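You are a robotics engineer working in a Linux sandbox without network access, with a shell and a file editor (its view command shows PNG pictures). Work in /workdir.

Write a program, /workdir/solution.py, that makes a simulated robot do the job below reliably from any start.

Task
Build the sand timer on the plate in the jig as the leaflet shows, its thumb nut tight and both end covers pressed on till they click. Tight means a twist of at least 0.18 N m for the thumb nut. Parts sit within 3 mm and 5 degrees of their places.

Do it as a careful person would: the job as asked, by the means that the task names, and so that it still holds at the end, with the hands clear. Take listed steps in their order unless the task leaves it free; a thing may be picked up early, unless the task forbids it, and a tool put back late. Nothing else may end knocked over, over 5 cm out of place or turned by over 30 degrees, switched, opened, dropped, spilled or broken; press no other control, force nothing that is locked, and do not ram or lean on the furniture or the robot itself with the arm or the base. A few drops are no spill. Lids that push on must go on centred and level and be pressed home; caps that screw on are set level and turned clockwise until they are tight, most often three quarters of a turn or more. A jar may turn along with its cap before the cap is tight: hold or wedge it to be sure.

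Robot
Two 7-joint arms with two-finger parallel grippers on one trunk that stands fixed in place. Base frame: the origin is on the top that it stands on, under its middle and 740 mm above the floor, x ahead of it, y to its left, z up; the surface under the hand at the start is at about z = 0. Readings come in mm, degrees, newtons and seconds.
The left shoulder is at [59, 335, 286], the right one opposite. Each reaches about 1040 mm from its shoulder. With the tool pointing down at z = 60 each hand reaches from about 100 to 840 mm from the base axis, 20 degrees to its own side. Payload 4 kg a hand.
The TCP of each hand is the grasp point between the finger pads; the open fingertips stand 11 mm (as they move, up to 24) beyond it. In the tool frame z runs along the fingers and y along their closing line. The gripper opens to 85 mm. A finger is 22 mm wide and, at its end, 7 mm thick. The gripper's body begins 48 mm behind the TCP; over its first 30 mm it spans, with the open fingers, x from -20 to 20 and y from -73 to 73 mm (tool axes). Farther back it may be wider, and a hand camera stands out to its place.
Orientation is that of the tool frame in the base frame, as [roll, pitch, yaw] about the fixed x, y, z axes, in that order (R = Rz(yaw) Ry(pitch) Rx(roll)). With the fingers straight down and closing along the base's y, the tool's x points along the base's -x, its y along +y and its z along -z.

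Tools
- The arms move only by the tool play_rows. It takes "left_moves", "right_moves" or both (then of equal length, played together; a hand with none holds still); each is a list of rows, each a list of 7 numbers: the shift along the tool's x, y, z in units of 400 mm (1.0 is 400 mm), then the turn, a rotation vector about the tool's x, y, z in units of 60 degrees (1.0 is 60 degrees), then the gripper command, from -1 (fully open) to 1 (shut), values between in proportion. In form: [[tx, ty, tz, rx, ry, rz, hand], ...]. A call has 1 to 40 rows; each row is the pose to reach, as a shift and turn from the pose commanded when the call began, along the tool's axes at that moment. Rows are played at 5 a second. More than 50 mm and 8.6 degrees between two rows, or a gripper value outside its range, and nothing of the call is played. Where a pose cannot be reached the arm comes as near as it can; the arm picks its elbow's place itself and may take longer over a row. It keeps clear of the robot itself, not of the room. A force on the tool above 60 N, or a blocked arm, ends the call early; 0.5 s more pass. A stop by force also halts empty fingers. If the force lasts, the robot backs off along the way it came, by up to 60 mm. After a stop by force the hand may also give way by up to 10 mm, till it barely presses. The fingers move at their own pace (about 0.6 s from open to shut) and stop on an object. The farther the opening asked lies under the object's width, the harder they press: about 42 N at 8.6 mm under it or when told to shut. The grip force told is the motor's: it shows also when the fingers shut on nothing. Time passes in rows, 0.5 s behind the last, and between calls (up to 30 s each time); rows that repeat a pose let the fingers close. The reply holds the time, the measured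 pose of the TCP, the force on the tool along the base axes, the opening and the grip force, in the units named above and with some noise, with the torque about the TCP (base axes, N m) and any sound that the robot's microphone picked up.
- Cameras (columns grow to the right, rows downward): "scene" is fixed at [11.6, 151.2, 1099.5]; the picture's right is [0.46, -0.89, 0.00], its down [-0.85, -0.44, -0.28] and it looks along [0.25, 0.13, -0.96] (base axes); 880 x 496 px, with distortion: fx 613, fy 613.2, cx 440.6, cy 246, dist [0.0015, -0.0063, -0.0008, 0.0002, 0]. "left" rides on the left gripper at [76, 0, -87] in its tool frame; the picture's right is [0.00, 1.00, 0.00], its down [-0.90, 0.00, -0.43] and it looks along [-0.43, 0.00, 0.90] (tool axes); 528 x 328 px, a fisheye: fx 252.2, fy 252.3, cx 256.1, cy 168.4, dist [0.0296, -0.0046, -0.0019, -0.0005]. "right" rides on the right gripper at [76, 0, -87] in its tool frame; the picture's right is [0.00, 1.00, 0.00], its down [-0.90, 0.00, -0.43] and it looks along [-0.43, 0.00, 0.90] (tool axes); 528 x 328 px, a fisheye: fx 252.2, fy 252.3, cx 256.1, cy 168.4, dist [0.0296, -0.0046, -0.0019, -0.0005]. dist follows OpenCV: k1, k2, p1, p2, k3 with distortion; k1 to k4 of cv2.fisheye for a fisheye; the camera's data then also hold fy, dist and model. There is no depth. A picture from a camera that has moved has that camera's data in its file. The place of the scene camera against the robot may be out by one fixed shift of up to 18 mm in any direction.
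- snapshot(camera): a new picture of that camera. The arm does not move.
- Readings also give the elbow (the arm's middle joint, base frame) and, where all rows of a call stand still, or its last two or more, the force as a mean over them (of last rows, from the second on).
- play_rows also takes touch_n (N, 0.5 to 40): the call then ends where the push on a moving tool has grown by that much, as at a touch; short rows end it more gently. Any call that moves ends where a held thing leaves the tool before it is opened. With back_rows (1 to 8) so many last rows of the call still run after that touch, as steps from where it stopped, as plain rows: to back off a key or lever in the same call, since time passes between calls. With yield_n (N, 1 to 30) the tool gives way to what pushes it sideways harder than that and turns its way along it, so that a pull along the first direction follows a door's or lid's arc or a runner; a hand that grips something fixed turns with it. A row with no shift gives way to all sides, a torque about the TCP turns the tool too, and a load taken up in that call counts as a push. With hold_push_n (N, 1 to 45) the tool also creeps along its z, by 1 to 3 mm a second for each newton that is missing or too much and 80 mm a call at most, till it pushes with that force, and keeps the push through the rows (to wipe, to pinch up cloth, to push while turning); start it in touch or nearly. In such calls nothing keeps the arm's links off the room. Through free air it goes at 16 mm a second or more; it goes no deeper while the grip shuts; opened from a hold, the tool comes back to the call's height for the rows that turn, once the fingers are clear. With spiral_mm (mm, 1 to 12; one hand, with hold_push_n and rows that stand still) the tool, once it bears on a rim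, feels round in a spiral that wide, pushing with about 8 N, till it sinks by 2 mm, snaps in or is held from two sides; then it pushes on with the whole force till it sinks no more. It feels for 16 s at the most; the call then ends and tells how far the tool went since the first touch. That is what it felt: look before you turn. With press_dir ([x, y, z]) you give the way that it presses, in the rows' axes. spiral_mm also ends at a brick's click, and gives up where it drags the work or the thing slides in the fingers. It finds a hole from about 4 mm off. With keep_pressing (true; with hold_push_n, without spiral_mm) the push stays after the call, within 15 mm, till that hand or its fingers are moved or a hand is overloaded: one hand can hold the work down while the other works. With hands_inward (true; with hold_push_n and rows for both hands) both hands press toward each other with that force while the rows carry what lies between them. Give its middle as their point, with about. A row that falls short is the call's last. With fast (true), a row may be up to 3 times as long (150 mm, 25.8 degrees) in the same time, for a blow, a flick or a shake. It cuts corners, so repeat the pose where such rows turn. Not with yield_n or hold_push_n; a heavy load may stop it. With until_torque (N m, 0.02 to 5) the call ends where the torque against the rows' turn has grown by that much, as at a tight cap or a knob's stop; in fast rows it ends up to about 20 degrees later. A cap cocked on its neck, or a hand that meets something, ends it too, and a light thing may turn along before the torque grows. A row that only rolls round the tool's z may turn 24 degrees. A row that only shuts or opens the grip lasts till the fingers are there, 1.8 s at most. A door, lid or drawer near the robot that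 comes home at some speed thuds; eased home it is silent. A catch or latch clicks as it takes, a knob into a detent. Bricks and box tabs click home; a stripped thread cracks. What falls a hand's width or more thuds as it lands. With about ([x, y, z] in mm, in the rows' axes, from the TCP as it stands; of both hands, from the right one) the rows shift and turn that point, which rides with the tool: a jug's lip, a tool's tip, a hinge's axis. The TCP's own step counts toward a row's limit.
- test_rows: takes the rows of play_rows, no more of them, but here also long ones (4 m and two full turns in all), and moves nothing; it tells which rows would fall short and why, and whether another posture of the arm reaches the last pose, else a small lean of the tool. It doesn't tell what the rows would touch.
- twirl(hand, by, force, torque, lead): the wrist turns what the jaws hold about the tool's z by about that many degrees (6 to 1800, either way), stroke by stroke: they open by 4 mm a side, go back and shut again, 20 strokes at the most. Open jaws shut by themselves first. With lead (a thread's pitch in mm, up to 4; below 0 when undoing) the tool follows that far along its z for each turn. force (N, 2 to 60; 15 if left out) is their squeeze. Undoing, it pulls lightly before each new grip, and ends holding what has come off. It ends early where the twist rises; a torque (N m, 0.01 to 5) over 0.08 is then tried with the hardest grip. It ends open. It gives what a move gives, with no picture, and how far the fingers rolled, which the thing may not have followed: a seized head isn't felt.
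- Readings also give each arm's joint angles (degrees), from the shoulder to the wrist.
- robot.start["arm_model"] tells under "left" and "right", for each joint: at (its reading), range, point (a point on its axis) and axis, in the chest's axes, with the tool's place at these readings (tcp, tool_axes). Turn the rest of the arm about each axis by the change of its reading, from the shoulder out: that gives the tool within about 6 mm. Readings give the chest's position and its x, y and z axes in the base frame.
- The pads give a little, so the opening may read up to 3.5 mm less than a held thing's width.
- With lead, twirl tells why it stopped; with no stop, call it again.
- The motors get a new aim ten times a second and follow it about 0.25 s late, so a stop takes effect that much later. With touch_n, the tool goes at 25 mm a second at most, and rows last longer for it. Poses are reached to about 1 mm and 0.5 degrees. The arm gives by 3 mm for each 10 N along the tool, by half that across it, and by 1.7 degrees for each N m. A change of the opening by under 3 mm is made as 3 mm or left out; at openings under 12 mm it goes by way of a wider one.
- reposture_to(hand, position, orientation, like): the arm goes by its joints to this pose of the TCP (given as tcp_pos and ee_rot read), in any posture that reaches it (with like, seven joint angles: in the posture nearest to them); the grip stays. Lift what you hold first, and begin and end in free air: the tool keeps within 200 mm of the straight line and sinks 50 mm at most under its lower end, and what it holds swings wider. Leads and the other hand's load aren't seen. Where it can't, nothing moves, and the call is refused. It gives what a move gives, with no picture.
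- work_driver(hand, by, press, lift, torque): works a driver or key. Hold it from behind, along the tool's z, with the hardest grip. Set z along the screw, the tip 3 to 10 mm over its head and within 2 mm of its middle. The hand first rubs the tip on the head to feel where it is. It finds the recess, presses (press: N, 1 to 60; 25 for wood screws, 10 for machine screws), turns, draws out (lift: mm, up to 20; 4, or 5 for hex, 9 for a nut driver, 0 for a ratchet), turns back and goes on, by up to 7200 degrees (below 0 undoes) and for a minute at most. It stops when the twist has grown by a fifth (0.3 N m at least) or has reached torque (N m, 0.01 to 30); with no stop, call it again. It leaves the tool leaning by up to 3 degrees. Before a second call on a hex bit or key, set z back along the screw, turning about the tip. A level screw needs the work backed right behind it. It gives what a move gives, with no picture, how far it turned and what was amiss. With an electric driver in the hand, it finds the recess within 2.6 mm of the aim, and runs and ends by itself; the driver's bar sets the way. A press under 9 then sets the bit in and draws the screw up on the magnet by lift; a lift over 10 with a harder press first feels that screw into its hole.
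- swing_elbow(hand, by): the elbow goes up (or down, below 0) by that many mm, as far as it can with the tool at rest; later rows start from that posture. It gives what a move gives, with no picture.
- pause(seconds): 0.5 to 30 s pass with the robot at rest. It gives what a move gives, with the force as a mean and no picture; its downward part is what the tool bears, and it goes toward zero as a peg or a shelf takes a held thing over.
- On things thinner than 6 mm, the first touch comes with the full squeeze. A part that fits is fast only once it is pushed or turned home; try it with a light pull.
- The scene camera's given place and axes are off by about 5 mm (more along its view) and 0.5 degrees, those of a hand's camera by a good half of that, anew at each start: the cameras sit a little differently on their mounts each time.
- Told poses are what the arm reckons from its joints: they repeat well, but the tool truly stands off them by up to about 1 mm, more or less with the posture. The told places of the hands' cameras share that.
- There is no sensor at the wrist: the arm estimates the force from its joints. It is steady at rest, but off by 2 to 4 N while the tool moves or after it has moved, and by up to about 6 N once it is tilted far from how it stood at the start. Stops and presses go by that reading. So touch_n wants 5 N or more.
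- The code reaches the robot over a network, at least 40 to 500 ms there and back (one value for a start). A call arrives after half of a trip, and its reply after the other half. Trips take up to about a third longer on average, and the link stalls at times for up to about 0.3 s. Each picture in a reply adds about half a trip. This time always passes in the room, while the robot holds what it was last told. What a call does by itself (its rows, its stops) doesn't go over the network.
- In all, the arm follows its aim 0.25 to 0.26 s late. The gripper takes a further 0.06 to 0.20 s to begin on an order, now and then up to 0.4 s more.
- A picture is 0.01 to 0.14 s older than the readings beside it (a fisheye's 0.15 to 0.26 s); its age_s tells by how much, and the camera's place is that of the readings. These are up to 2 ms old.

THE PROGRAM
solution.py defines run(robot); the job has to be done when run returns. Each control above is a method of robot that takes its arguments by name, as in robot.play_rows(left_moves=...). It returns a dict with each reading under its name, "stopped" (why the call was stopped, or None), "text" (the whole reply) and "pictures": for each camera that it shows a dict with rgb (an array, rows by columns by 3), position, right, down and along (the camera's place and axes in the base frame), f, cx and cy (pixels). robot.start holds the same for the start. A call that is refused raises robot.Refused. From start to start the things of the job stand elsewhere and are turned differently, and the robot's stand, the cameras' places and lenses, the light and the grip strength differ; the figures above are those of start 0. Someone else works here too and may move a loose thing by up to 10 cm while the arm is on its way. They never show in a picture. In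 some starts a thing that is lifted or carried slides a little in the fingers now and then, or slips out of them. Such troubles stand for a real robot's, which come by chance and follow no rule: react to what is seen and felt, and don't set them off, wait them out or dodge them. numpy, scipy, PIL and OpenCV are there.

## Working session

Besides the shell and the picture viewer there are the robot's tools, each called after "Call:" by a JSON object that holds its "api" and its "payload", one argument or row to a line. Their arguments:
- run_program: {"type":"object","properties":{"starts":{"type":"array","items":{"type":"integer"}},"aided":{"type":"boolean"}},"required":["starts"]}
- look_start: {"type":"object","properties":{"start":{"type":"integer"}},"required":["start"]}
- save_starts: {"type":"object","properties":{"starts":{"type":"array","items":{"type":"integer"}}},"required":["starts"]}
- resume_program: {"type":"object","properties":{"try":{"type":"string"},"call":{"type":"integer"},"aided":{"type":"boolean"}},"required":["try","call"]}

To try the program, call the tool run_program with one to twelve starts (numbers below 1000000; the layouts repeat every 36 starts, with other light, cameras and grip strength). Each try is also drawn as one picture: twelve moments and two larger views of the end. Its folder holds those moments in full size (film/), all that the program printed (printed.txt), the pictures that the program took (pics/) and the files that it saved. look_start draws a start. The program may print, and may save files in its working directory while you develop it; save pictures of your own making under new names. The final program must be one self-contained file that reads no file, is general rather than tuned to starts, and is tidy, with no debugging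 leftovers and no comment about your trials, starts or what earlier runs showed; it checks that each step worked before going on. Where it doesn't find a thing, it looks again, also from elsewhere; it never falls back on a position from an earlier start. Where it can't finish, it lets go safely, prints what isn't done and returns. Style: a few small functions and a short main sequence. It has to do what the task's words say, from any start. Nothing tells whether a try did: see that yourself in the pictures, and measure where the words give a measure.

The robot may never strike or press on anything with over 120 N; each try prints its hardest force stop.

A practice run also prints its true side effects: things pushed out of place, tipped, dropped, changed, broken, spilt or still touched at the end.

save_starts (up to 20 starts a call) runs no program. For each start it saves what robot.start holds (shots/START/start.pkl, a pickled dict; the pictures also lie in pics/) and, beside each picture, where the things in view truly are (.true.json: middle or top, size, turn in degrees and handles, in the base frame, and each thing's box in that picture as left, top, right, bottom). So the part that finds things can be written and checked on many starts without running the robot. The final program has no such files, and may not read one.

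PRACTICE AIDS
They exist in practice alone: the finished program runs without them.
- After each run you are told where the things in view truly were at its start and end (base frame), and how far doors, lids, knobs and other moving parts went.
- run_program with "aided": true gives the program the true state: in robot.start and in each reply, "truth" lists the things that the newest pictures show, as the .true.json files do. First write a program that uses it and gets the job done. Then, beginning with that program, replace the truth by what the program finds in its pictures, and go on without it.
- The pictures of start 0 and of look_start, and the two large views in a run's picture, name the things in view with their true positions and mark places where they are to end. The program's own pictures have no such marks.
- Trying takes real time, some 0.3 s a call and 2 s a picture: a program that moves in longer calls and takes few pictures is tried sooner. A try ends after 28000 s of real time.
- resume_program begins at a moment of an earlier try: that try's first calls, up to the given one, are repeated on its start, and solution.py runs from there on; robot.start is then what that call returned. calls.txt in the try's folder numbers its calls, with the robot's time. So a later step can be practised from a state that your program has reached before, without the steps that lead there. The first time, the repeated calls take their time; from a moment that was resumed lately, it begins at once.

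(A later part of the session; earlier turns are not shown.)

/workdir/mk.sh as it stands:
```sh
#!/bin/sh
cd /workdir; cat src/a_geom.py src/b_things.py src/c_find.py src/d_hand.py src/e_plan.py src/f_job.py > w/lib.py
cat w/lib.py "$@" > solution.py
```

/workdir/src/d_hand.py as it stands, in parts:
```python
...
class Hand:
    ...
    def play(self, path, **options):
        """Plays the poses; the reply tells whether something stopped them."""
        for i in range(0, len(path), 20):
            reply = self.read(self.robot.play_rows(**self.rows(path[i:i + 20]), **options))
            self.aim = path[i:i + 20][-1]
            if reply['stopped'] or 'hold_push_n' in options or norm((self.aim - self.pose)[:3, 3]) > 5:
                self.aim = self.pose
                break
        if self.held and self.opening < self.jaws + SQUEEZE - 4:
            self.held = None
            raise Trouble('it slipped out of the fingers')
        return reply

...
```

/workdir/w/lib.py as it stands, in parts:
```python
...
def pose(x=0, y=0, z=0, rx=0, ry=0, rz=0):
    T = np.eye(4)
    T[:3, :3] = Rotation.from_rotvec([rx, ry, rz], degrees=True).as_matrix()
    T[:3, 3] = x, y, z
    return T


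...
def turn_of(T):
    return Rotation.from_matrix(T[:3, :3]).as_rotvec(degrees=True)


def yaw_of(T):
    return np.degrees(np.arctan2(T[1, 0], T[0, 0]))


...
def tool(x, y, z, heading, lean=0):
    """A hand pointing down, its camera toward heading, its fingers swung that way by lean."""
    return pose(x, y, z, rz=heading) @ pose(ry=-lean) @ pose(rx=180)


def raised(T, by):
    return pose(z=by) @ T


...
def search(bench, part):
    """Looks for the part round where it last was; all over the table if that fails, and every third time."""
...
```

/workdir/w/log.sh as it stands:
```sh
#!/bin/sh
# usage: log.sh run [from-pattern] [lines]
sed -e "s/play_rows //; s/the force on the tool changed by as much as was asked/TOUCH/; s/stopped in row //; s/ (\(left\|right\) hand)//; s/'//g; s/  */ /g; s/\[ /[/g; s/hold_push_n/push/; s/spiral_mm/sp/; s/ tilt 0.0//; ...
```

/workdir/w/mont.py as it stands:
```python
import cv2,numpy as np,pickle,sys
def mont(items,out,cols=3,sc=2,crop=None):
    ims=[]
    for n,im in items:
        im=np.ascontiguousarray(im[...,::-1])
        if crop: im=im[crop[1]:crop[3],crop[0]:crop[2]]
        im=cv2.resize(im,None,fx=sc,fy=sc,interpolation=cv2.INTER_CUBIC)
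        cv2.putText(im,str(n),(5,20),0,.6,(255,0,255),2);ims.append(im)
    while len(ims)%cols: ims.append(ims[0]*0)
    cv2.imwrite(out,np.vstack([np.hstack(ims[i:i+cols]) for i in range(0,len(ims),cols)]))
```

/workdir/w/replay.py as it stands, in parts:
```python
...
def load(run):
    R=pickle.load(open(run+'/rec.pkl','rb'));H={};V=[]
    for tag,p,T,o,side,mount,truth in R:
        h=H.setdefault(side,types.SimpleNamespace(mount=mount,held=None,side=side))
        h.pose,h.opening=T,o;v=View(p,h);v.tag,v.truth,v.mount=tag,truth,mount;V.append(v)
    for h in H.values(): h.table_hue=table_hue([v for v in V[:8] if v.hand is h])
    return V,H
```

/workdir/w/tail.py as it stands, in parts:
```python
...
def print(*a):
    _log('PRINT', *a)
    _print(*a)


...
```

```bash
cd /workdir && echo == 14; w/log.sh 020_start14 "sits True" 14; w/log.sh 020_start14 "press" 40; echo == 27;  w/log.sh 020_start27 "locate" 70
```

```text
== 14
[117 201s] sits True
[126 221s] fit inspect #26 board [218.3 47.2 2.2] yaw 108.5 tilt 0.5 share 0.64 moved 2.7 ERR [-68.7 40.2 2.2] 0.5
[126 221s] fit inspect #26 board [218.4 47.2 2.2] yaw 108.5 tilt 0.5 share 0.54 moved 0 ERR [-68.6 40.2 2.2] 0.5
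[126 221s] fit inspect #26 board [217.5 47. 0. ] yaw 108.7 share 0.57 moved 1.2 ERR [-69.5 40. 0. ] 0.7
[131 227s] r {touch_n: 6} z 30.6 F [-1.3, -0.1, 0] w 61.2 7: TOUCH 
[131 227s] PRINT board: the fingers met something on the way down; looking again
[132 228s] SEARCH board
[141 242s] locate board [286.8 7. -0.2] yaw 108.4
[151 266s] fit inspect #31 board [286.3 7.2 -0. ] yaw 108.3 tilt 0.5 share 0.87 moved 1.2 ERR [-0.7 0.2 -0. ] 0.3
[151 266s] fit inspect #31 board [286.3 7.2 -0. ] yaw 108.3 tilt 0.5 share 0.97 moved 0 ERR [-0.7 0.2 -0. ] 0.3
[151 266s] fit inspect #31 board [286.4 7.2 -0. ] yaw 108.3 share 0.88 moved 0.2 ERR [-0.6 0.2 -0. ] 0.3
[156 273s] l {touch_n: 6} z 23.8 F [0, 1.3, -0.1] w 60.8 
[158 275s] picked board left [-0. -0. 23.4] yaw 180 tilt 180 opening 51.8
[158 275s] insert board goal tcp [539.1 69.2 55.6]
[436 791s] press left [656.6 -23.4 114.1 -7. ] tilt 179.99453034479393
[436 791s] press right [536.6 48.3 114.1 42. ] tilt 179.99590570108327
[446 812s] PRINT covers: the hand did not arrive (None); trying another way
[451 828s] press right [722.8 33.5 115.8 56.2] tilt 167.99835122834983
[451 828s] press left [441.4 -36. 114.1 -53.8] tilt 179.99590570108327
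[464 851s] l {push: 5} z 113.1 F [1.2, 0.5, 5.1] w 14 
[465 853s] l {push: 24} z 111.8 F [-3.6, 3.7, 25.5] w 14.4 heard: snap
[466 855s] l {push: 5} z 112 F [0.1, -1.3, 5.2] w 14 
[467 857s] r {push: 24} z 113.4 F [-9.6, -7.6, 23.3] w 11.5 heard: snap
[468 859s] r {push: 5} z 113.6 F [0.5, -2.2, 5.6] w 14.8 
[474 878s] end; cpu 56.428348649
== 27
[56 106s] locate disc [235.4 208.7 13.2] yaw 0
[56 106s] locate washer [235.1 142.9 13. ] yaw 0
[56 106s] locate nut [344.1 -128.6 -0.3] yaw -0
[56 106s] locate cover [506.6 -133. -0.5] yaw 103.3
[56 106s] locate board [273.8 379.4 0.4] yaw 45
[56 106s] locate glass [258.9 -67.5 16.9] yaw -176.1 tilt 3.7
[56 106s] locate cover [272.3 -254.5 -0.4] yaw 105.3
[62 133s] fit inspect #15 glass [258.3 -68.2 18.5] yaw -176.1 tilt 4 share 0.46 moved 2.4 ERR [0.3 -0.2 1.5] -0.1
[62 133s] fit inspect #15 glass [258.3 -68.2 18.5] yaw -176.1 tilt 4 share 0.47 moved 0 ERR [0.3 -0.2 1.5] -0.1
[62 133s] SEARCH glass
[72 148s] locate glass [258.4 -67.6 16.9] yaw -175.9 tilt 3.7
[78 157s] fit inspect #20 glass [257.9 -67.8 17.8] yaw -176.1 tilt 3.6 share 0.45 moved 1.3 ERR [-0.1 0.2 0.8] -0.1
[78 157s] fit inspect #20 glass [257.9 -67.8 17.8] yaw -176.1 tilt 3.6 share 0.46 moved 0 ERR [-0.1 0.2 0.8] -0.1
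[78 157s] SEARCH glass
[88 172s] locate glass [258.6 -67.4 17. ] yaw -175.8 tilt 3.7
[94 181s] fit inspect #25 glass [258.5 -67.8 17.3] yaw -175.9 tilt 3.4 share 0.41 moved 0.8 ERR [0.5 0.2 0.3] 0.1
[94 181s] fit inspect #25 glass [258.5 -67.8 17.3] yaw -175.9 tilt 3.4 share 0.42 moved 0 ERR [0.5 0.2 0.3] 0.1
[94 181s] SEARCH glass
[121 223s] locate disc [235. 208.7 13.2] yaw 0
[121 223s] locate washer [235. 143.2 12.9] yaw 0
[121 223s] locate nut [343.8 -128.4 -0.2] yaw 0
[121 223s] locate cover [506.4 -132.7 -0.2] yaw 103.8
[121 223s] locate board [273.5 379.7 0.2] yaw 45
[121 223s] locate glass [258.5 -67.3 17.1] yaw -176 tilt 3.7
[121 223s] locate cover [272.2 -254.3 -0.1] yaw 105.5
[129 256s] fit inspect #35 glass [258.8 -68.2 19.2] yaw -176.1 tilt 3.9 share 0.47 moved 3.1 ERR [0.8 -0.2 2.2] -0.1
[129 256s] fit inspect #35 glass [258.8 -68.2 19.2] yaw -176.1 tilt 3.9 share 0.43 moved 0 ERR [0.8 -0.2 2.2] -0.1
[129 256s] SEARCH glass
[139 271s] locate glass [258.5 -67.3 16.9] yaw -175.8 tilt 3.7
[145 280s] fit inspect #40 glass [257.4 -68.2 17.4] yaw -175.9 tilt 3.9 share 0.46 moved 1.8 ERR [-0.6 -0.2 0.4] 0.1
[145 280s] fit inspect #40 glass [257.4 -68.2 17.4] yaw -175.9 tilt 3.9 share 0.47 moved 0 ERR [-0.6 -0.2 0.4] 0.1
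[145 280s] SEARCH glass
[156 296s] locate glass [258.2 -67.6 16.8] yaw -175.8 tilt 3.7
[162 306s] fit inspect #45 glass [258.3 -68.2 18. ] yaw -176.1 tilt 4 share 0.43 moved 2.2 ERR [0.3 -0.2 1. ] -0.1
[162 306s] fit inspect #45 glass [258.3 -68.2 18. ] yaw -176.1 tilt 4 share 0.46 moved 0 ERR [0.3 -0.2 1. ] -0.1
[162 306s] SEARCH glass
[190 350s] locate disc [235.3 208.7 13.2] yaw 0
[190 350s] locate washer [235. 143.1 13. ] yaw 0
[190 350s] locate nut [344.2 -128.5 -0.3] yaw 0
[190 350s] locate cover [506.6 -132.8 -0.3] yaw 103.4
[190 350s] locate board [273.6 379.6 0.1] yaw 44.9
[190 350s] locate glass [258.5 -67.4 17.1] yaw -176 tilt 3.7
[190 350s] locate cover [272.5 -254.4 -0.1] yaw 105.3
[190 350s] PRINT glass: it could not be taken; looking again
[190 350s] SEARCH glass
[201 391s] locate glass [258.2 -67.5 16.9] yaw -175.9 tilt 3.7
[207 402s] fit inspect #58 glass [258.8 -68. 18.8] yaw -176.1 tilt 3.5 share 0.52 moved 2.3 ERR [0.8 0. 1.8] -0.1
[207 402s] fit inspect #58 glass [258.8 -68. 18.8] yaw -176.1 tilt 3.5 share 0.49 moved 0 ERR [0.8 0. 1.8] -0.1
[207 402s] SEARCH glass
[217 416s] locate glass [258.3 -67.6 17. ] yaw -175.8 tilt 3.8
[223 425s] fit inspect #63 glass [258.8 -67.9 17.9] yaw -176 tilt 3.7 share 0.45 moved 1.3 ERR [0.8 0.1 0.9] -0
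[223 425s] fit inspect #63 glass [258.8 -67.9 17.9] yaw -176 tilt 3.7 share 0.40 moved 0 ERR [0.8 0.1 0.9] -0
[223 425s] SEARCH glass
[250 467s] locate disc [235. 208.8 13.1] yaw 0
[250 467s] locate washer [234.6 143.4 12.9] yaw 0
[250 467s] locate nut [343.9 -128.6 -0.5] yaw -0
[250 467s] locate cover [506.5 -132.7 -0.7] yaw 103.3
[250 467s] locate board [273.5 379.7 0.2] yaw 45
[250 467s] locate glass [258.2 -67.6 16.7] yaw -176.2 tilt 3.7
[250 467s] locate cover [272.2 -254.6 -0.5] yaw 105.6
[258 503s] fit inspect #73 glass [257.6 -67.7 17.5] yaw -176.1 tilt 3.4 share 0.42 moved 1.5 ERR [-0.4 0.3 0.5] -0.1
[258 503s] fit inspect #73 glass [257.6 -67.7 17.5] yaw -176.1 tilt 3.4 share 0.41 moved 0 ERR [-0.4 0.3 0.5] -0.1
[258 503s] SEARCH glass
[268 518s] locate glass [258.6 -67.4 17. ] yaw -176 tilt 3.8
[274 526s] fit inspect #78 glass [257.6 -68.2 18.6] yaw -176.3 tilt 4.5 share 0.45 moved 3.7 ERR [-0.4 -0.2 1.6] -0.3
[274 526s] fit inspect #78 glass [257.6 -68.2 18.6] yaw -176.3 tilt 4.5 share 0.49 moved 0 ERR [-0.4 -0.2 1.6] -0.3
[274 526s] SEARCH glass
[285 543s] locate glass [258.6 -67.5 17. ] yaw -175.8 tilt 3.8
[291 552s] fit inspect #83 glass [258.5 -67.7 18. ] yaw -176 tilt 3.8 share 0.46 moved 1.1 ERR [0.5 0.3 1. ] 0
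[291 552s] fit inspect #83 glass [258.5 -67.7 18. ] yaw -176 tilt 3.8 share 0.46 moved 0 ERR [0.5 0.3 1. ] 0
```

```bash
cd /workdir && grep -n "stopped" runs/020_start14/log.txt | grep -v "changed by as much" | cut -c1-250; awk '$1>=436 && $1<=451' runs/020_start14/joints.txt | sed 's/play_rows//'; echo; awk '$1>=183 && $1<=222' runs/020_start28/joints.txt | sed -e 's/^\([0-9]*\) \([a-z_]*\) \[[^]]*\] \[[^]]*\]/\1 \2/; s/play_rows//' | grep -v pause
```

```text
436  [188.6, 687.1, 338.1] [-36.8, 10.4, 41.2, 91.5, -7.1, 80.6, 8.6] [189.5, -686.7, 340.4] [-42.3, 9.8, 33.8, 90.9, -5.4, 80.8, 6.5]
437  [515.9, 180.4, 339.4] [23.3, 23.2, 8.3, 71.1, -3.2, 85.9, 9.5] [189.2, -686.9, 340.4] [-42.3, 9.8, 33.8, 90.9, -5.5, 80.8, 6.5]
438  [662.6, 70.0, 139.5] [25.0, 56.3, 5.2, 46.6, -4.6, 77.3, 9.4] [189.5, -686.7, 340.3] [-42.3, 9.8, 33.8, 90.9, -5.5, 80.8, 6.5]
439  [662.8, 70.5, 115.4] [24.9, 57.4, 5.1, 48.7, -4.6, 74.1, 9.5] [189.5, -686.7, 340.3] [-42.3, 9.8, 33.8, 90.9, -5.5, 80.8, 6.5]
440  [663.4, 68.8, 115.8] [25.3, 57.4, 5.3, 48.7, -4.4, 74.0, 9.1] [189.5, -686.7, 340.3] [-42.3, 9.8, 33.8, 90.9, -5.5, 80.8, 6.4]
441  [662.7, 70.2, 116.9] [25.0, 57.3, 5.2, 48.7, -4.7, 74.2, 8.9] [189.5, -686.7, 340.3] [-42.3, 9.8, 33.8, 90.9, -5.5, 80.8, 6.5]
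442  [662.1, 69.3, 115.6] [25.1, 57.3, 5.1, 48.9, -4.6, 74.0, 9.3] [189.5, -686.7, 340.3] [-42.3, 9.8, 33.8, 90.9, -5.5, 80.8, 6.5]
443  [662.1, 69.5, 115.6] [25.1, 57.3, 5.1, 48.9, -4.6, 74.0, 9.3] [528.0, -151.0, 183.9] [15.4, 32.8, -9.1, 85.6, 6.2, 62.2, 27.1]
444  [662.1, 69.6, 115.6] [25.1, 57.3, 5.1, 48.9, -4.6, 74.0, 9.3] [434.0, 49.6, 141.0] [35.5, 40.5, -17.5, 81.5, 13.5, 60.3, 30.6]
445  [662.1, 69.5, 115.9] [25.1, 57.3, 5.1, 48.9, -4.6, 74.0, 9.3] [434.4, 49.1, 141.3] [35.3, 40.5, -17.5, 81.6, 13.4, 60.2, 30.6]
446  [662.1, 69.5, 115.8] [25.1, 57.3, 5.1, 48.9, -4.6, 74.0, 9.3] [434.4, 49.1, 141.2] [35.4, 40.5, -17.5, 81.6, 13.4, 60.2, 30.6]
447  [662.6, 70.0, 155.3] [24.9, 55.7, 5.1, 44.9, -4.4, 79.6, 9.1] [434.4, 49.1, 141.2] [35.4, 40.5, -17.5, 81.6, 13.4, 60.2, 30.6]
448  [373.2, 693.6, 338.2] [-28.9, 25.0, 33.8, 71.9, -13.7, 87.2, 13.3] [434.4, 49.1, 141.2] [35.3, 40.5, -17.5, 81.6, 13.4, 60.2, 30.6]
449  [190.0, 686.9, 338.5] [-36.8, 10.8, 41.2, 91.0, -7.2, 81.1, 8.6] [434.5, 49.0, 141.4] [35.3, 40.5, -17.5, 81.6, 13.4, 60.2, 30.6]
450  [190.1, 686.9, 338.5] [-36.8, 10.8, 41.2, 91.0, -7.2, 81.1, 8.6] [340.9, -630.1, 299.5] [-32.0, 15.2, 19.9, 90.8, -5.3, 75.2, 14.0]
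451  [190.0, 687.0, 338.5] [-36.8, 10.8, 41.2, 91.0, -7.2, 81.1, 8.6] [191.0, -687.3, 339.9] [-44.1, 10.1, 31.5, 90.4, -5.1, 81.1, 5.9]

184  [112.7, 232.7, 47.4] [98.2, 51.5, 25.3, 80.3, -24.6, 53.5, -111.6]
185  [112.4, 232.8, 47.8] [98.2, 51.5, 25.3, 80.3, -24.6, 53.5, -111.6]
186  [111.9, 231.5, 46.4] [98.2, 51.5, 25.2, 80.7, -24.7, 53.2, -111.5]
187  [112.0, 232.5, 46.1] [101.4, 52.8, 31.4, 80.5, -30.5, 55.2, -107.5]
188  [112.3, 232.5, 46.4] [101.4, 52.7, 31.4, 80.5, -30.4, 55.2, -107.5]
189  [112.6, 232.9, 73.5] [101.6, 50.9, 32.3, 78.7, -28.9, 59.2, -108.8]
190  [106.3, 169.5, 230.9] [104.9, 21.0, 27.6, 99.6, -14.5, 47.0, -77.1]
193  [106.8, 169.8, 231.0] [89.6, 20.1, 6.6, 98.7, -3.0, 46.1, 2.9]
196  [106.4, 169.4, 231.4] [74.0, 21.1, -14.5, 98.0, 8.1, 46.7, 83.1]
199  [83.9, 178.7, 325.5] [94.9, 30.9, 8.8, 61.8, 0.8, 91.4, -37.2]
200  [67.4, 185.4, 105.9] [104.1, 40.9, 25.0, 89.6, -20.3, 53.7, -117.6]
203  [112.7, 231.2, 71.7] [97.4, 49.0, 23.7, 79.7, -21.6, 55.6, -113.9]
206  [112.9, 232.0, 47.5] [96.9, 51.1, 22.9, 80.4, -22.4, 52.9, -113.3]
207  [112.9, 231.8, 46.3] [96.9, 51.2, 22.9, 80.5, -22.4, 52.8, -113.3]
208  [113.7, 232.4, 46.6] [96.7, 51.2, 22.7, 80.3, -22.3, 52.8, -112.8]
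209  [112.6, 231.8, 46.4] [97.2, 51.4, 23.1, 80.1, -22.2, 53.2, -113.6]
210  [112.1, 232.6, 27.5] [81.8, 52.1, -5.3, 79.7, 5.8, 48.6, -134.0]
211  [112.0, 232.4, 27.4] [81.8, 52.1, -5.2, 79.7, 5.7, 48.6, -133.9]
212  [112.3, 232.7, 52.2] [81.8, 49.9, -5.3, 78.9, 5.3, 51.6, -133.6]
213  [112.5, 232.9, 74.0] [81.7, 48.0, -5.3, 78.1, 5.1, 54.2, -133.4]
214  [112.5, 232.6, 74.9] [81.7, 48.0, -5.3, 78.1, 5.0, 54.2, -133.4]
215  [112.5, 232.5, 74.7] [81.7, 48.0, -5.3, 78.1, 5.1, 54.2, -133.4]
216  [112.5, 232.5, 74.7] [81.7, 48.0, -5.3, 78.1, 5.1, 54.2, -133.4]
217  [112.5, 232.5, 74.7] [81.7, 48.0, -5.3, 78.1, 5.1, 54.2, -133.4]
218  [112.5, 232.5, 74.7] [81.7, 48.0, -5.3, 78.1, 5.1, 54.2, -133.4]
219  [112.5, 232.5, 74.7] [81.7, 48.0, -5.3, 78.1, 5.1, 54.2, -133.4]
220  [106.4, 169.3, 231.9] [72.2, 21.3, -17.1, 98.0, 9.7, 46.9, -98.4]
221  [468.2, -441.1, 301.6] [-12.6, 14.3, 8.3, 91.3, -7.3, 72.2, -24.2]
222  [190.1, -688.1, 338.7] [-46.7, 9.9, 28.7, 90.6, -4.8, 80.7, 6.1]
```

View /workdir/runs/020_start28/film.png

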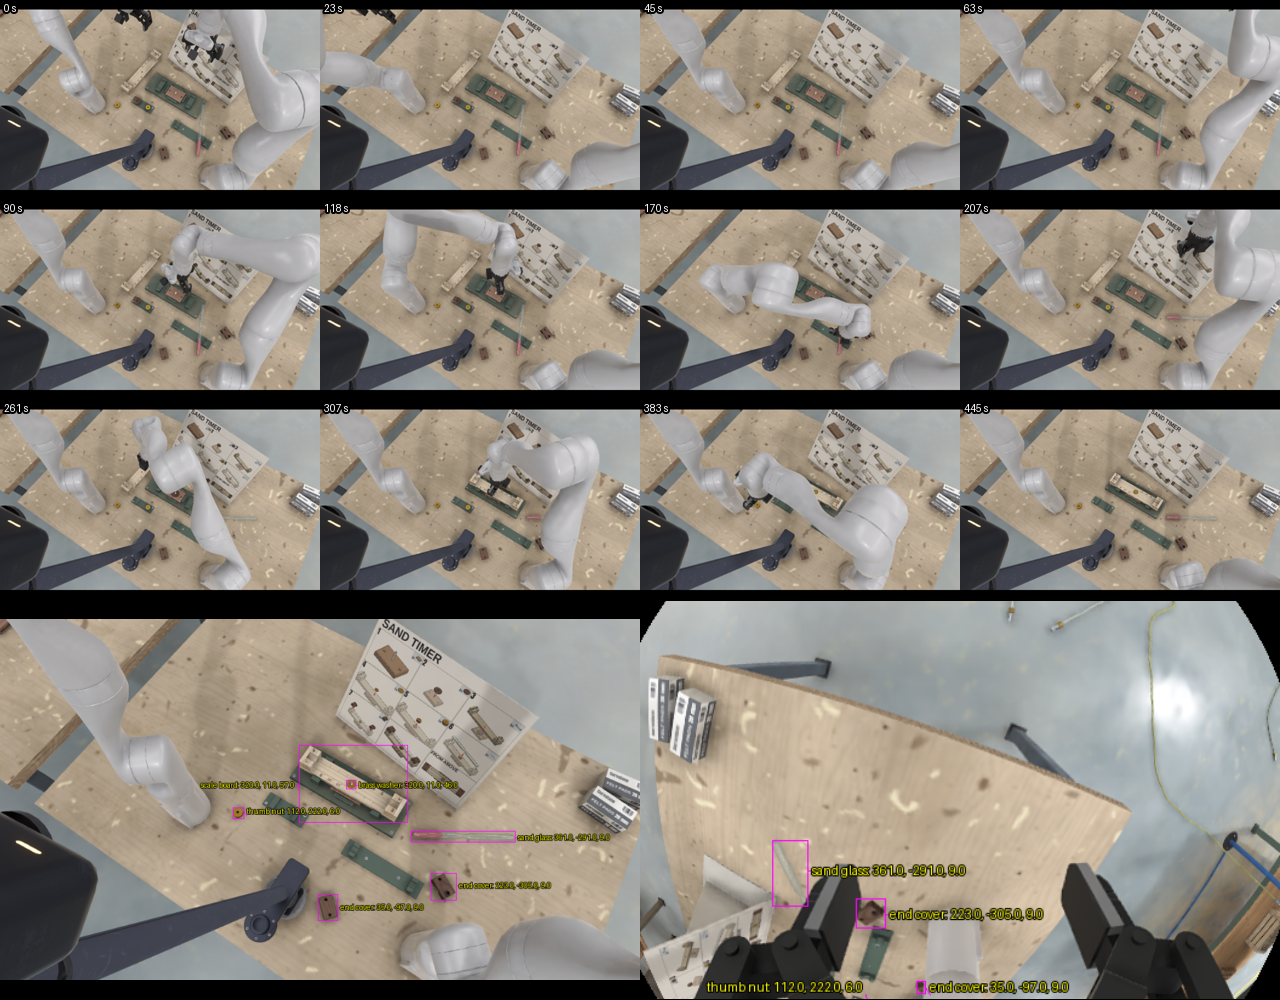

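```bash
cd /workdir && grep -v " fit \|locate\|swing_elbow\|sits " runs/020_start14/log.txt | sed -e "s/play_rows //; s/the force on the tool changed by as much as was asked/TOUCH/; s/{'hand[^}]*}//" | cut -c1-150 | awk 'NR>4 && NR<32'; grep -H "reposture\|REFUSED" runs/020_*/log.txt | sed -e "s/{'hand[^}]*}//" | cut -c1-160; sed -n 127,133p runs/020_start14/calls.txt
```

```text
[95 174s]    l {'touch_n': 6} z 36.8 F [-1.6, 1.8, 0.8] w 49.0  
[97 177s] picked disc left [ 0.   0.  23.9] yaw -60.0 tilt 180.0 opening 40.0
[97 177s] insert disc goal tcp [539.9  69.3  49.9]
[108 187s]    l {'touch_n': 6} z 80.5 F [-1.0, 0.4, 0.5] w 38.9 w 3 (left hand): TOUCH 
[109 194s]    l {'hold_push_n': 8, 'spiral_mm': 4} z 50.0 F [-0.7, 2.3, 1.0] w 38.9  row 6 (left hand): it sank and bears again, or is held from two s
[131 227s]    r {'touch_n': 6} z 30.6 F [-1.3, -0.1, 0.0] w 61.2  7 (right hand): TOUCH 
[131 227s] PRINT board: the fingers met something on the way down; looking again
[132 228s] SEARCH board
[156 273s]    l {'touch_n': 6} z 23.8 F [0.0, 1.3, -0.1] w 60.8  
[158 275s] picked board left [-0.  -0.  23.4] yaw 180.0 tilt 180.0 opening 51.8
[158 275s] insert board goal tcp [539.1  69.2  55.6]
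[169 289s]    l {'touch_n': 6} z 60.9 F [0.5, 0.8, 1.7] w 51.8  11 (left hand): TOUCH 
[189 310s]    l {'touch_n': 6} z 35.2 F [0.0, 0.1, 0.2] w 32.8  
[191 312s] picked washer left [ 0. -0. 23.] yaw -90.0 tilt 180.0 opening 24.1
[191 312s] insert washer goal tcp [538.9  69.2  66.4]
[202 324s]    l {'touch_n': 6} z 67.4 F [-0.6, 0.2, 1.2] w 24.1 w 6 (left hand): TOUCH 
[221 344s]    l {'touch_n': 6} z 26.2 F [0.1, 2.0, 0.1] w 35.6  
[223 346s] picked nut left [ 0.  -0.  26.9] yaw -90.0 tilt 180.0 opening 25.2
[223 346s] insert nut goal tcp [538.   69.1  79.1]
[234 357s]    l {'touch_n': 6} z 80.0 F [-1.0, 0.4, -1.4] w 25.2 w 4 (left hand): TOUCH 
[258 379s]    l {'hold_push_n': 6} z 75.0 F [-2.2, 2.9, 5.3] w 25.2  
[259 441s]    twirl l  z 73.1 F [0.9, 1.3, 0.1] w 38.5  
[269 452s]    l {'hold_push_n': 6} z 72.9 F [-0.8, 2.9, 6.3] w 25.2  
[270 469s]    twirl l  z 73.8 F [0.6, 2.0, -1.3] w 0.0 the grip shut on nothing 
[277 478s]    l {'hold_push_n': 6} z 75.9 F [0.1, 4.5, 6.1] w 25.9  
[278 541s]    twirl l  z 73.0 F [-0.3, 1.0, -0.6] w 38.9  
[289 553s]    l {'hold_push_n': 6} z 73.2 F [-2.4, 2.8, 5.6] w 25.9  
runs/020_start15/log.txt:[10 30s]    reposture_to l  z 340.5 F [0.7, 2.2, -0.1] w 85.3  
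runs/020_start24/log.txt:[11 28s]    reposture_to l  z 340.4 F [-0.1, -0.1, 1.2] w 85.2  
runs/020_start27/log.txt:[14 32s]    reposture_to l  z 339.4 F [0.5, 0.8, 0.2] w 85.2  
127 222.2 s play_rows
128 223.0 s play_rows
129 223.9 s play_rows
130 224.7 s play_rows
131 226.7 s play_rows
132 228.0 s play_rows
133 232.1 s play_rows
```

```bash
cd /workdir && cat w/show2.py w/replay.py; OMP_NUM_THREADS=1 python3 w/show2.py 020_start26:22,23,24,26 020_start14:26 020_start27:15 c=3 s=1
```

```text
"""show2.py run:idx,idx run:idx ... [c=cols] [s=scale]"""
import sys,pickle;sys.path.insert(0,'w')
from mont import mont
items=[];c=3;s=1
for a in sys.argv[1:]:
    if a[:2]=='c=': c=int(a[2:])
    elif a[:2]=='s=': s=float(a[2:])
    else:
        run,idx=a.split(':');R=pickle.load(open(f'runs/{run}/rec.pkl','rb'))
        items+=[(f'{run[9:]}:{i} {R[int(i)][0]}',R[int(i)][1]['rgb']) for i in idx.split(',')]
mont(items,'w/a.png',cols=c,sc=s)
import sys,pickle,types;sys.path.insert(0,'w')
import numpy as np, lib
from lib import *
np.set_printoptions(precision=2,suppress=True,linewidth=170)
def load(run):
    R=pickle.load(open(run+'/rec.pkl','rb'));H={};V=[]
    for tag,p,T,o,side,mount,truth in R:
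        h=H.setdefault(side,types.SimpleNamespace(mount=mount,held=None,side=side))
        h.pose,h.opening=T,o;v=View(p,h);v.tag,v.truth,v.mount=tag,truth,mount;V.append(v)
    for h in H.values(): h.table_hue=table_hue([v for v in V[:8] if v.hand is h])
    return V,H
```

View /workdir/w/a.png

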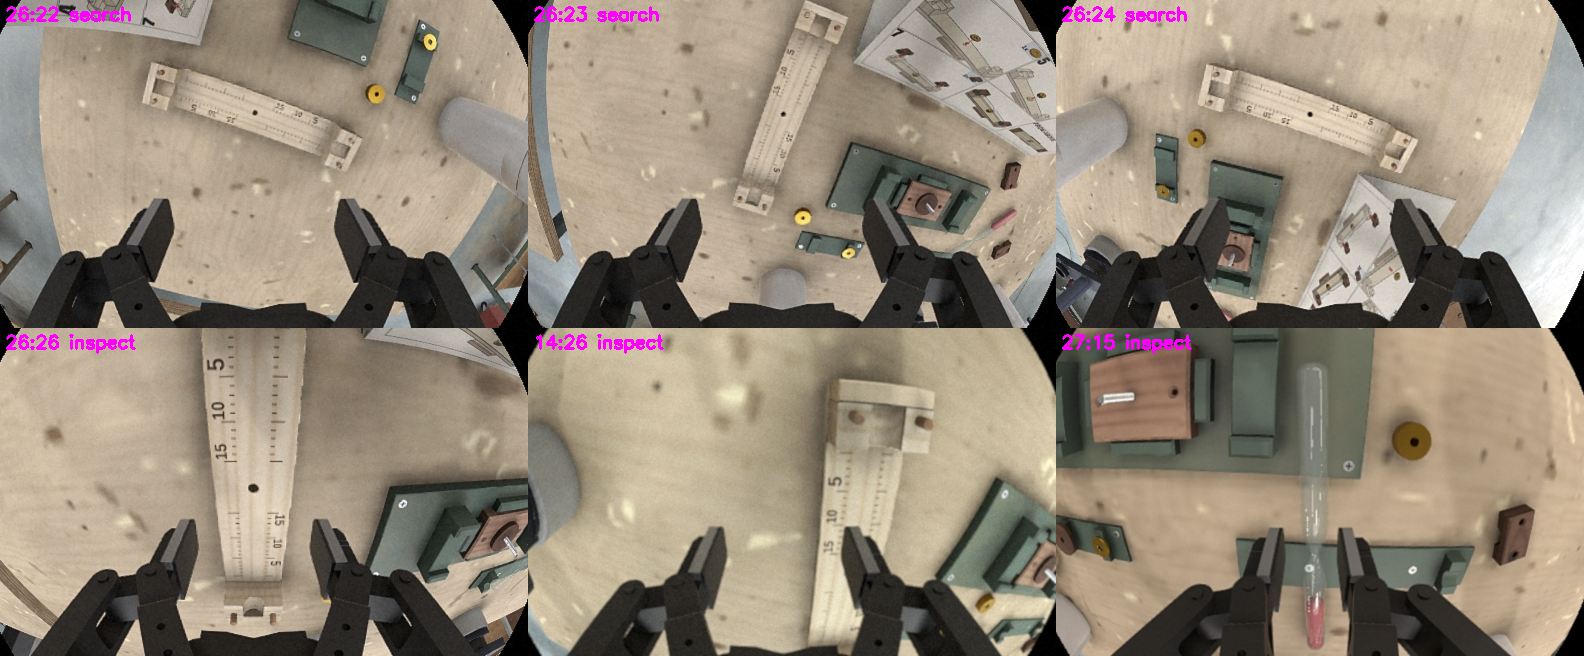

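```bash
cd /workdir && awk '$1>=126 && $1<=133' runs/020_start14/joints.txt | sed -e 's/^\([0-9]*\) \([a-z_]*\) \[[^]]*\] \[[^]]*\]/\1 \2/; s/play_rows//'; awk '$1>=257 && $1<=292' runs/020_start14/joints.txt | cut -d']' -f1,2 | sed 's/play_rows//'; grep -H twirl runs/020_*/log.txt | sed -e "s/{'hand[^}]*}//; s/runs.020_//; s/.log.txt:[^]]*] *twirl//; s/F \[[^]]*\]//; s/the twist at the wrist rose to the//" | awk '{if($1!=p){printf "\n%s %s:",$1,$2};p=$1; printf " %s%s",$4,($7!=""?"("$7 $8 $9")":"")}'
```

```text
127  [219.7, 47.9, 45.1] [56.5, 37.6, -15.0, 112.6, 17.6, 31.8, 25.0]
128  [217.6, 47.2, 43.5] [56.8, 37.6, -14.9, 113.0, 17.7, 31.4, 24.6]
129  [217.6, 47.5, 43.5] [56.4, 37.8, -15.2, 112.5, 17.5, 32.1, 25.1]
130  [216.9, 46.5, 43.6] [56.4, 37.8, -15.4, 112.7, 17.6, 32.0, 25.3]
131  [217.8, 46.6, 30.6] [57.0, 39.4, -14.5, 113.1, 18.5, 29.9, 24.7]
132  [216.8, 46.3, 70.1] [55.0, 34.7, -17.2, 111.7, 16.4, 36.0, 26.3]
133  [216.5, 46.2, 239.4] [76.3, 17.0, 11.9, 99.6, -3.8, 63.4, -86.0]
257  [539.0, 69.3, 75.0] [30.2, 45.6, 3.0, 82.9, -2.5, 51.9, 2.4
258  [539.0, 69.2, 75.0] [30.1, 45.6, 2.9, 82.9, -2.5, 51.9, 2.4
259 twirl [539.5, 69.4, 73.1] [3.0, 56.5, -50.2, 82.4, 46.5, 62.7, 166.7
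260  [539.5, 69.4, 73.0] [3.0, 56.5, -50.2, 82.4, 46.5, 62.7, 166.7
261  [539.3, 69.5, 72.9] [-3.1, 89.1, -104.4, 82.0, 91.5, 104.3, 175.2
262  [539.3, 69.4, 72.8] [-3.1, 89.1, -104.3, 81.9, 91.4, 104.4, 175.2
263  [539.3, 69.4, 72.8] [-3.1, 89.1, -104.3, 82.0, 91.4, 104.4, 175.2
264  [539.3, 69.4, 72.8] [-3.1, 89.1, -104.3, 82.0, 91.4, 104.4, 175.2
265  [539.3, 69.4, 72.8] [-3.1, 89.1, -104.3, 82.0, 91.4, 104.4, 175.2
266  [539.3, 69.4, 72.8] [-3.1, 89.1, -104.3, 82.0, 91.4, 104.4, 175.2
267  [539.3, 69.4, 72.8] [-3.1, 89.1, -104.3, 82.0, 91.4, 104.4, 175.2
268  [539.5, 69.5, 72.9] [-3.1, 89.1, -104.3, 81.9, 91.4, 104.4, 175.2
269  [539.5, 69.5, 72.9] [-3.1, 89.0, -104.2, 81.9, 91.4, 104.3, 175.3
270 twirl [531.6, 90.2, 73.8] [-6.7, 74.5, -83.2, 84.5, 74.0, 86.4, -2.5
271  [531.6, 90.2, 73.7] [-6.7, 74.5, -83.2, 84.5, 74.0, 86.4, -2.5
272  [539.1, 68.7, 74.6] [-4.1, 72.0, -78.7, 81.3, 70.1, 82.2, -45.3
273  [538.9, 68.6, 74.8] [-4.4, 71.9, -78.8, 81.9, 70.4, 81.7, -45.6
274  [538.4, 69.3, 74.8] [-4.2, 71.9, -78.6, 81.5, 70.0, 82.1, -45.8
275  [539.0, 68.5, 74.9] [-4.1, 72.0, -78.6, 81.3, 70.1, 82.2, -45.2
276  [539.3, 69.0, 76.3] [-3.9, 71.7, -78.4, 81.4, 70.2, 82.2, -45.6
277  [539.3, 69.3, 75.9] [-4.1, 71.6, -78.4, 81.7, 70.2, 81.9, -45.6
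278 twirl [539.7, 69.3, 73.0] [-0.1, 59.3, -56.4, 82.4, 50.9, 65.2, 164.8
279  [539.7, 69.3, 73.0] [-0.1, 59.4, -56.4, 82.4, 50.9, 65.2, 164.8
280  [539.5, 69.1, 72.9] [-3.6, 90.1, -105.9, 81.8, 91.6, 104.7, 175.5
281  [539.6, 69.1, 73.3] [-3.5, 90.0, -105.8, 81.8, 91.6, 104.7, 175.5
282  [539.5, 69.1, 73.2] [-3.5, 90.0, -105.8, 81.8, 91.6, 104.7, 175.5
283  [539.5, 69.1, 73.2] [-3.5, 90.0, -105.8, 81.8, 91.6, 104.7, 175.5
284  [539.5, 69.1, 73.2] [-3.5, 90.0, -105.8, 81.8, 91.6, 104.7, 175.5
285  [539.5, 69.1, 73.2] [-3.5, 90.0, -105.8, 81.8, 91.6, 104.7, 175.5
286  [539.5, 69.1, 73.2] [-3.5, 90.0, -105.8, 81.8, 91.6, 104.7, 175.5
287  [539.5, 69.1, 73.2] [-3.5, 90.0, -105.8, 81.8, 91.6, 104.7, 175.5
288  [539.7, 69.2, 73.2] [-3.5, 90.1, -105.8, 81.7, 91.6, 104.7, 175.5
289  [539.8, 69.2, 73.2] [-3.6, 90.0, -105.7, 81.7, 91.5, 104.5, 175.6
290 twirl [532.2, 95.6, 67.8] [-7.9, 77.5, -85.9, 82.2, 73.8, 88.8, -5.4
291  [532.2, 96.0, 68.1] [-7.8, 77.4, -85.8, 82.2, 73.8, 88.9, -5.5
292  [538.0, 67.0, 73.4] [-4.1, 74.0, -81.4, 81.4, 72.8, 84.5, -46.5

start14 l: 73.1 73.8(thegripshut) 73.0 67.8(etoolpassed) 72.6(torqueaskedfor)
start15 r: 73.1 71.6 71.2(torqueaskedfor)
start21 l: 74.4 71.7 72.8(torqueaskedfor)
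start24 l: 72.4 71.1 70.7(torqueaskedfor)
start27 r: 72.5 72.3 72.4(torqueaskedfor)
start29 r: 72.4 70.8 70.0(torqueaskedfor)
start30 l: 72.9 75.1(thegripshut) 72.6 75.9(thegripshut) 68.7(torqueaskedfor)
start31 l: 71.9 72.8 73.7(torqueaskedfor)
```

```bash
cd /workdir && cat > solution.py <<'EOF'
import numpy as np
from scipy.spatial.transform import Rotation as R
def run(robot):
    def show(r, n=420):
        print(r['clock'], r['left_tcp_pos'], r['left_joint angles'], r['stopped'], '|', [l for l in r['text'].split('\n') if not l.startswith(('left_','right_','chest','clock'))][:4])
    r = robot.twirl(hand='left', by=720, force=20, torque=.28, lead=1); show(r)
    for target in (-90, -150):
        d = target - r['left_joint angles'][6]
        n = int(abs(d)/20)+1
        r = robot.play_rows(left_moves=[[0,0,0,0,0,d*(i+1)/n/60,0.1] for i in range(n)]); show(r)
        r = robot.swing_elbow(hand='left', by=100); show(r)
        r = robot.twirl(hand='left', by=720, force=20, torque=.28, lead=1); show(r)
EOF
```

```text
(no output)
```

Call:
{"api": "resume_program", "payload": {
  "try": "runs/020_start14",
  "call": 258,
  "aided": true
}}

```text
start 14: the program ran to its end; ended at 540 s after 7 calls; force stops 0; side effects: none; picture: runs/021_start14/film.png
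truly, at the start (base frame, mm): spacer disc middle [392.0, -65.0, 16.0], turned 0.0 degrees; brass washer middle [455.0, -59.0, 15.0], turned 1.0 degrees; scale board middle [218.0, 47.0, 25.0], turned -72.0 degrees; sand glass middle [691.0, 120.0, 19.0], turned -103.0 degrees; thumb nut middle [504.0, -9.0, 6.0], turned -132.0 degrees; end cover middle [549.0, -89.0, 9.0], turned 144.0 degrees; end cover middle [876.0, -121.0, 9.0], turned 127.0 degrees; leaflet middle [423.0, 354.0, 133.0], turned -2.0 degrees; wall plate middle [540.0, 70.0, 34.0], turned 0.0 degrees
truly, at the end (base frame, mm): spacer disc middle [540.0, 70.0, 29.0], turned 45.0 degrees; brass washer middle [540.0, 70.0, 45.0], turned 60.0 degrees; scale board middle [540.0, 70.0, 57.0], turned 0.0 degrees; sand glass middle [750.0, 141.0, 9.0], turned -60.0 degrees; thumb nut middle [540.0, 70.0, 52.0], turned -67.0 degrees; end cover middle [549.0, -89.0, 9.0], turned 144.0 degrees; end cover middle [876.0, -121.0, 9.0], turned 127.0 degrees; wall plate middle [540.0, 70.0, 34.0], turned -1.0 degrees; leaflet middle [423.0, 354.0, 133.0], turned -2.0 degrees
427.9 [539.6, 69.5, 73.3] [4.8, 54.5, -45.5, 82.7, 42.6, 60.2, 149.5] None | ['fingers rolled: 720.0', 'strokes: 5']
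431.7 [540.4, 68.5, 73.6] [60.8, 60.2, 64.8, 85.1, -56.3, 70.6, -18.9] None | ["left joints allow a turn about the tool's z of: [270.0, -160.0]"]
434.1 [540.3, 68.7, 73.5] [38.3, 46.1, 17.2, 83.9, -15.5, 51.9, -46.8] None | []
483.4 [539.0, 69.6, 72.3] [10.1, 50.0, -32.9, 84.0, 30.9, 53.9, 98.1] None | ['fingers rolled: 720.0', 'strokes: 5']
488.2 [538.9, 69.6, 72.1] [61.5, 60.3, 65.7, 86.6, -57.6, 69.8, -85.5] None | ["left joints allow a turn about the tool's z of: [340.0, -90.0]"]
490.5 [539.1, 70.8, 72.4] [41.3, 46.0, 22.4, 85.7, -20.5, 51.0, -110.9] None | []
540.4 [539.0, 69.8, 72.0] [17.5, 47.1, -19.7, 84.3, 19.4, 50.9, 38.2] None | ['fingers rolled: 720.0', 'strokes: 5']
```

```bash
cd /workdir && cat > w/exp1.py <<'EOF'

def run(robot):
    r = robot.start
    A = pose(*r['right_tcp_pos']); A[:3,:3] = Rotation.from_euler('xyz', r['right_ee_rot'], degrees=True).as_matrix()
    def rows(path):
        return [[*map(float, np.r_[D[:3, 3] / 400, turn_of(D) / 60, 0.3])] for D in [inv(A) @ T for T in path]]
    path = [raised(A, 30), raised(A, 60)]
    h = yaw_of(A)
    first = True
    for name, c, az in ('lpost', (59, 335), -62), ('lpost', (59, 335), -20), ('trunk', (0, 0), 0), ('trunk', (0, 0), -70), ('trunk', (0,0), 50), ('own', (59, -335), 20):
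        for z in 27, 120:
            out = []
            for twist in -90, 0, 90:
                ds = np.arange(290, 50, -7)
                pts = [np.array(c) + d * np.array([np.cos(np.radians(az)), np.sin(np.radians(az))]) for d in ds]
                brg = lambda p: np.degrees(np.arctan2(p[1] + 335, p[0] - 59))
                path = [tool(300, 50, 150, 60), tool(300, 50, 150, 60 + twist)] + [tool(*p, z, brg(p) + twist) for p in pts]
                t = robot.test_rows(right_moves=rows(path))
                if first: print(t['text'][:900]); first = False
                out.append(t['text'])
                with open('t.txt', 'a') as f: print(name, az, z, twist, '::', t['text'].replace('\n', ' / '), file=f)
EOF
./mk.sh w/exp1.py; sed -n 174,184p runs/020_start28/joints.txt | cut -c1-200
```

```text
216 play_rows [190.1, 686.9, 340.3] [-38.6, 10.5, 38.8, 90.7, -6.7, 81.3, 8.1] [112.5, 232.5, 74.7] [81.7, 48.0, -5.3, 78.1, 5.1, 54.2, -133.4]
217 play_rows [190.1, 686.9, 340.3] [-38.6, 10.5, 38.8, 90.7, -6.7, 81.3, 8.1] [112.5, 232.5, 74.7] [81.7, 48.0, -5.3, 78.1, 5.1, 54.2, -133.4]
218 play_rows [190.1, 686.9, 340.3] [-38.6, 10.5, 38.8, 90.7, -6.7, 81.3, 8.1] [112.5, 232.5, 74.7] [81.7, 48.0, -5.3, 78.1, 5.1, 54.2, -133.4]
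219 play_rows [190.1, 686.9, 340.3] [-38.6, 10.5, 38.8, 90.7, -6.7, 81.3, 8.1] [112.5, 232.5, 74.7] [81.7, 48.0, -5.3, 78.1, 5.1, 54.2, -133.4]
220 play_rows [190.1, 686.9, 340.2] [-38.6, 10.5, 38.8, 90.7, -6.7, 81.4, 8.2] [106.4, 169.3, 231.9] [72.2, 21.3, -17.1, 98.0, 9.7, 46.9, -98.4]
221 play_rows [190.2, 686.8, 340.2] [-38.6, 10.5, 38.8, 90.7, -6.7, 81.3, 8.1] [468.2, -441.1, 301.6] [-12.6, 14.3, 8.3, 91.3, -7.3, 72.2, -24.2]
222 play_rows [190.1, 686.9, 340.3] [-38.6, 10.5, 38.8, 90.7, -6.7, 81.3, 8.1] [190.1, -688.1, 338.7] [-46.7, 9.9, 28.7, 90.6, -4.8, 80.7, 6.1]
```

Call:
{"api": "resume_program", "payload": {
  "try": "runs/020_start28",
  "call": 176,
  "aided": true
}}

```text
start 28: the program ran to its end; ended at 372 s after 36 calls; force stops 0; side effects: none; picture: runs/022_start28/film.png
truly, at the start (base frame, mm): spacer disc middle [185.0, 158.0, 16.0], turned -90.0 degrees; brass washer middle [185.0, 92.0, 15.0], turned -90.0 degrees; scale board middle [338.0, 232.0, 25.0], turned 175.0 degrees; sand glass middle [227.0, -187.0, 17.0], turned -157.0 degrees; thumb nut middle [113.0, 232.0, 6.0], turned -27.0 degrees; end cover middle [35.0, -97.0, 9.0], turned -43.0 degrees; end cover middle [280.0, -304.0, 9.0], turned -26.0 degrees; leaflet middle [551.0, -60.0, 133.0], turned -100.0 degrees; wall plate middle [320.0, 10.0, 34.0], turned -90.0 degrees
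truly, at the end (base frame, mm): spacer disc middle [320.0, 11.0, 29.0], turned -102.0 degrees; brass washer middle [320.0, 11.0, 46.0], turned -45.0 degrees; scale board middle [320.0, 11.0, 57.0], turned -90.0 degrees; sand glass middle [361.0, -291.0, 9.0], turned 120.0 degrees; thumb nut middle [113.0, 232.0, 6.0], turned -27.0 degrees; end cover middle [35.0, -97.0, 9.0], turned -43.0 degrees; end cover middle [223.0, -305.0, 9.0], turned -31.0 degrees; wall plate middle [320.0, 10.0, 34.0], turned -90.0 degrees; leaflet middle [551.0, -60.0, 133.0], turned -100.0 degrees
right hand would fall short: row 28, 29, 30, 31, 32, 33, 34, 35, 36, 37 (row 28: the arm would meet the other arm; short by 4.0 mm and 0.0 degrees; no clear posture reaches the last pose from here)
```

```bash
cd /workdir && python3 - <<'EOF'
import re
for l in open('runs/022_start28/t.txt'):
    k,t=l.split('::')
    m=re.search(r'\(row (\d+): ([^;]*);',t)
    print(k, (290-7*(int(m.group(1))-3), m.group(2)) if m else t[:80].strip())
EOF
python3 - <<'EOF'
import glob,re,numpy as np
rows=[]
for f in sorted(glob.glob('/workdir/shots/*/pics/*scene*.true.json')):
    import json
    n=int(f.split('/')[3])
    if n>=36: continue
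    T=json.load(open(f))
    T=T if isinstance(T,list) else T.get('things',T)
    for t in T:
        c=np.array(t['centre'][:2]); d=np.linalg.norm(np.abs(c)-[59,335]); o=np.linalg.norm(c)
        if d<170 or o<170: rows.append((n,t['name'],c.round().tolist(),round(d),round(o)))
for r in sorted(rows): print(r)
EOF
```

```text
lpost -62 27 -90  (115, 'the arm would meet the other arm')
lpost -62 27 0  (136, "the arm would meet the robot's body")
lpost -62 27 90  (122, "the arm would meet the robot's body")
lpost -62 120 -90  (108, 'the arm would meet the other arm')
lpost -62 120 0  (143, 'the arm would meet the other arm')
lpost -62 120 90  (129, 'the arm would meet the other arm')
lpost -20 27 -90  (108, 'the arm would meet the other arm')
lpost -20 27 0  (122, "the arm would meet the robot's body")
lpost -20 27 90  (150, "the arm would meet the robot's body")
lpost -20 120 -90  (108, "the arm would meet the robot's body")
lpost -20 120 0  (122, "the arm would meet the robot's body")
lpost -20 120 90  (150, 'the arm would meet the other arm')
trunk 0 27 -90  (66, "the arm would meet the robot's body")
trunk 0 27 0  (94, "the arm would meet the robot's body")
trunk 0 27 90  (101, "the arm would meet the robot's body")
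trunk 0 120 -90  every row is in reach
trunk 0 120 0  (59, "the arm would meet the robot's body")
trunk 0 120 90  (80, "the arm would meet the robot's body")
trunk -70 27 -90  (290, 'joint 4 at its end (1 is at the shoulder)')
trunk -70 27 0  (290, 'joint 4 at its end (1 is at the shoulder)')
trunk -70 27 90  (290, 'joint 4 at its end (1 is at the shoulder)')
trunk -70 120 -90  (290, 'joint 4 at its end (1 is at the shoulder)')
trunk -70 120 0  (290, 'joint 4 at its end (1 is at the shoulder)')
trunk -70 120 90  (290, 'joint 4 at its end (1 is at the shoulder)')
trunk 50 27 -90  (80, "the arm would meet the robot's body")
trunk 50 27 0  (80, "the arm would meet the robot's body")
trunk 50 27 90  (80, "the arm would meet the robot's body")
trunk 50 120 -90  every row is in reach
trunk 50 120 0  every row is in reach
trunk 50 120 90  (66, "the arm would meet the robot's body")
own 20 27 -90  (234, 'joint 4 at its end (1 is at the shoulder)')
own 20 27 0  (220, 'joint 4 at its end (1 is at the shoulder)')
own 20 27 90  (220, 'joint 4 at its end (1 is at the shoulder)')
own 20 120 -90  (178, 'joint 4 at its end (1 is at the shoulder)')
own 20 120 0  (178, 'joint 4 at its end (1 is at the shoulder)')
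own 20 120 90  (185, 'joint 4 at its end (1 is at the shoulder)')
(0, 'thumb nut', [165.0, 250.0], 136, 300)
(1, 'end cover', [166.0, 33.0], 320, 169)
(2, 'end cover', [126.0, 15.0], 327, 127)
(4, 'thumb nut', [169.0, 234.0], 149, 289)
(6, 'spacer disc', [185.0, 258.0], 148, 317)
(7, 'brass washer', [185.0, 292.0], 133, 346)
(7, 'spacer disc', [185.0, 358.0], 128, 403)
(7, 'thumb nut', [89.0, 231.0], 108, 248)
(8, 'end cover', [123.0, 217.0], 134, 249)
(9, 'end cover', [134.0, 39.0], 305, 140)
(10, 'thumb nut', [158.0, -16.0], 334, 159)
(13, 'thumb nut', [152.0, 38.0], 311, 157)
(15, 'end cover', [113.0, -9.0], 330, 113)
(16, 'brass washer', [135.0, 192.0], 162, 235)
(16, 'spacer disc', [135.0, 258.0], 108, 291)
(16, 'thumb nut', [41.0, 229.0], 108, 233)
(17, 'brass washer', [185.0, 292.0], 133, 346)
(17, 'end cover', [172.0, 209.0], 169, 271)
(17, 'spacer disc', [185.0, 358.0], 128, 403)
(17, 'thumb nut', [120.0, 45.0], 296, 128)
(18, 'end cover', [145.0, -35.0], 312, 149)
(19, 'end cover', [176.0, -270.0], 134, 322)
(19, 'sand glass', [185.0, -235.0], 161, 299)
(20, 'brass washer', [132.0, 93.0], 253, 161)
(23, 'end cover', [86.0, 49.0], 287, 99)
(24, 'end cover', [43.0, 142.0], 194, 148)
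(25, 'brass washer', [185.0, 292.0], 133, 346)
(25, 'end cover', [87.0, 57.0], 279, 104)
(25, 'spacer disc', [185.0, 358.0], 128, 403)
(25, 'thumb nut', [70.0, 167.0], 168, 181)
(26, 'brass washer', [185.0, 242.0], 157, 305)
(26, 'spacer disc', [184.0, 315.0], 127, 365)
(28, 'end cover', [35.0, -97.0], 239, 103)
(28, 'thumb nut', [113.0, 232.0], 116, 258)
(29, 'end cover', [82.0, -134.0], 202, 157)
(32, 'thumb nut', [143.0, -86.0], 263, 167)
```

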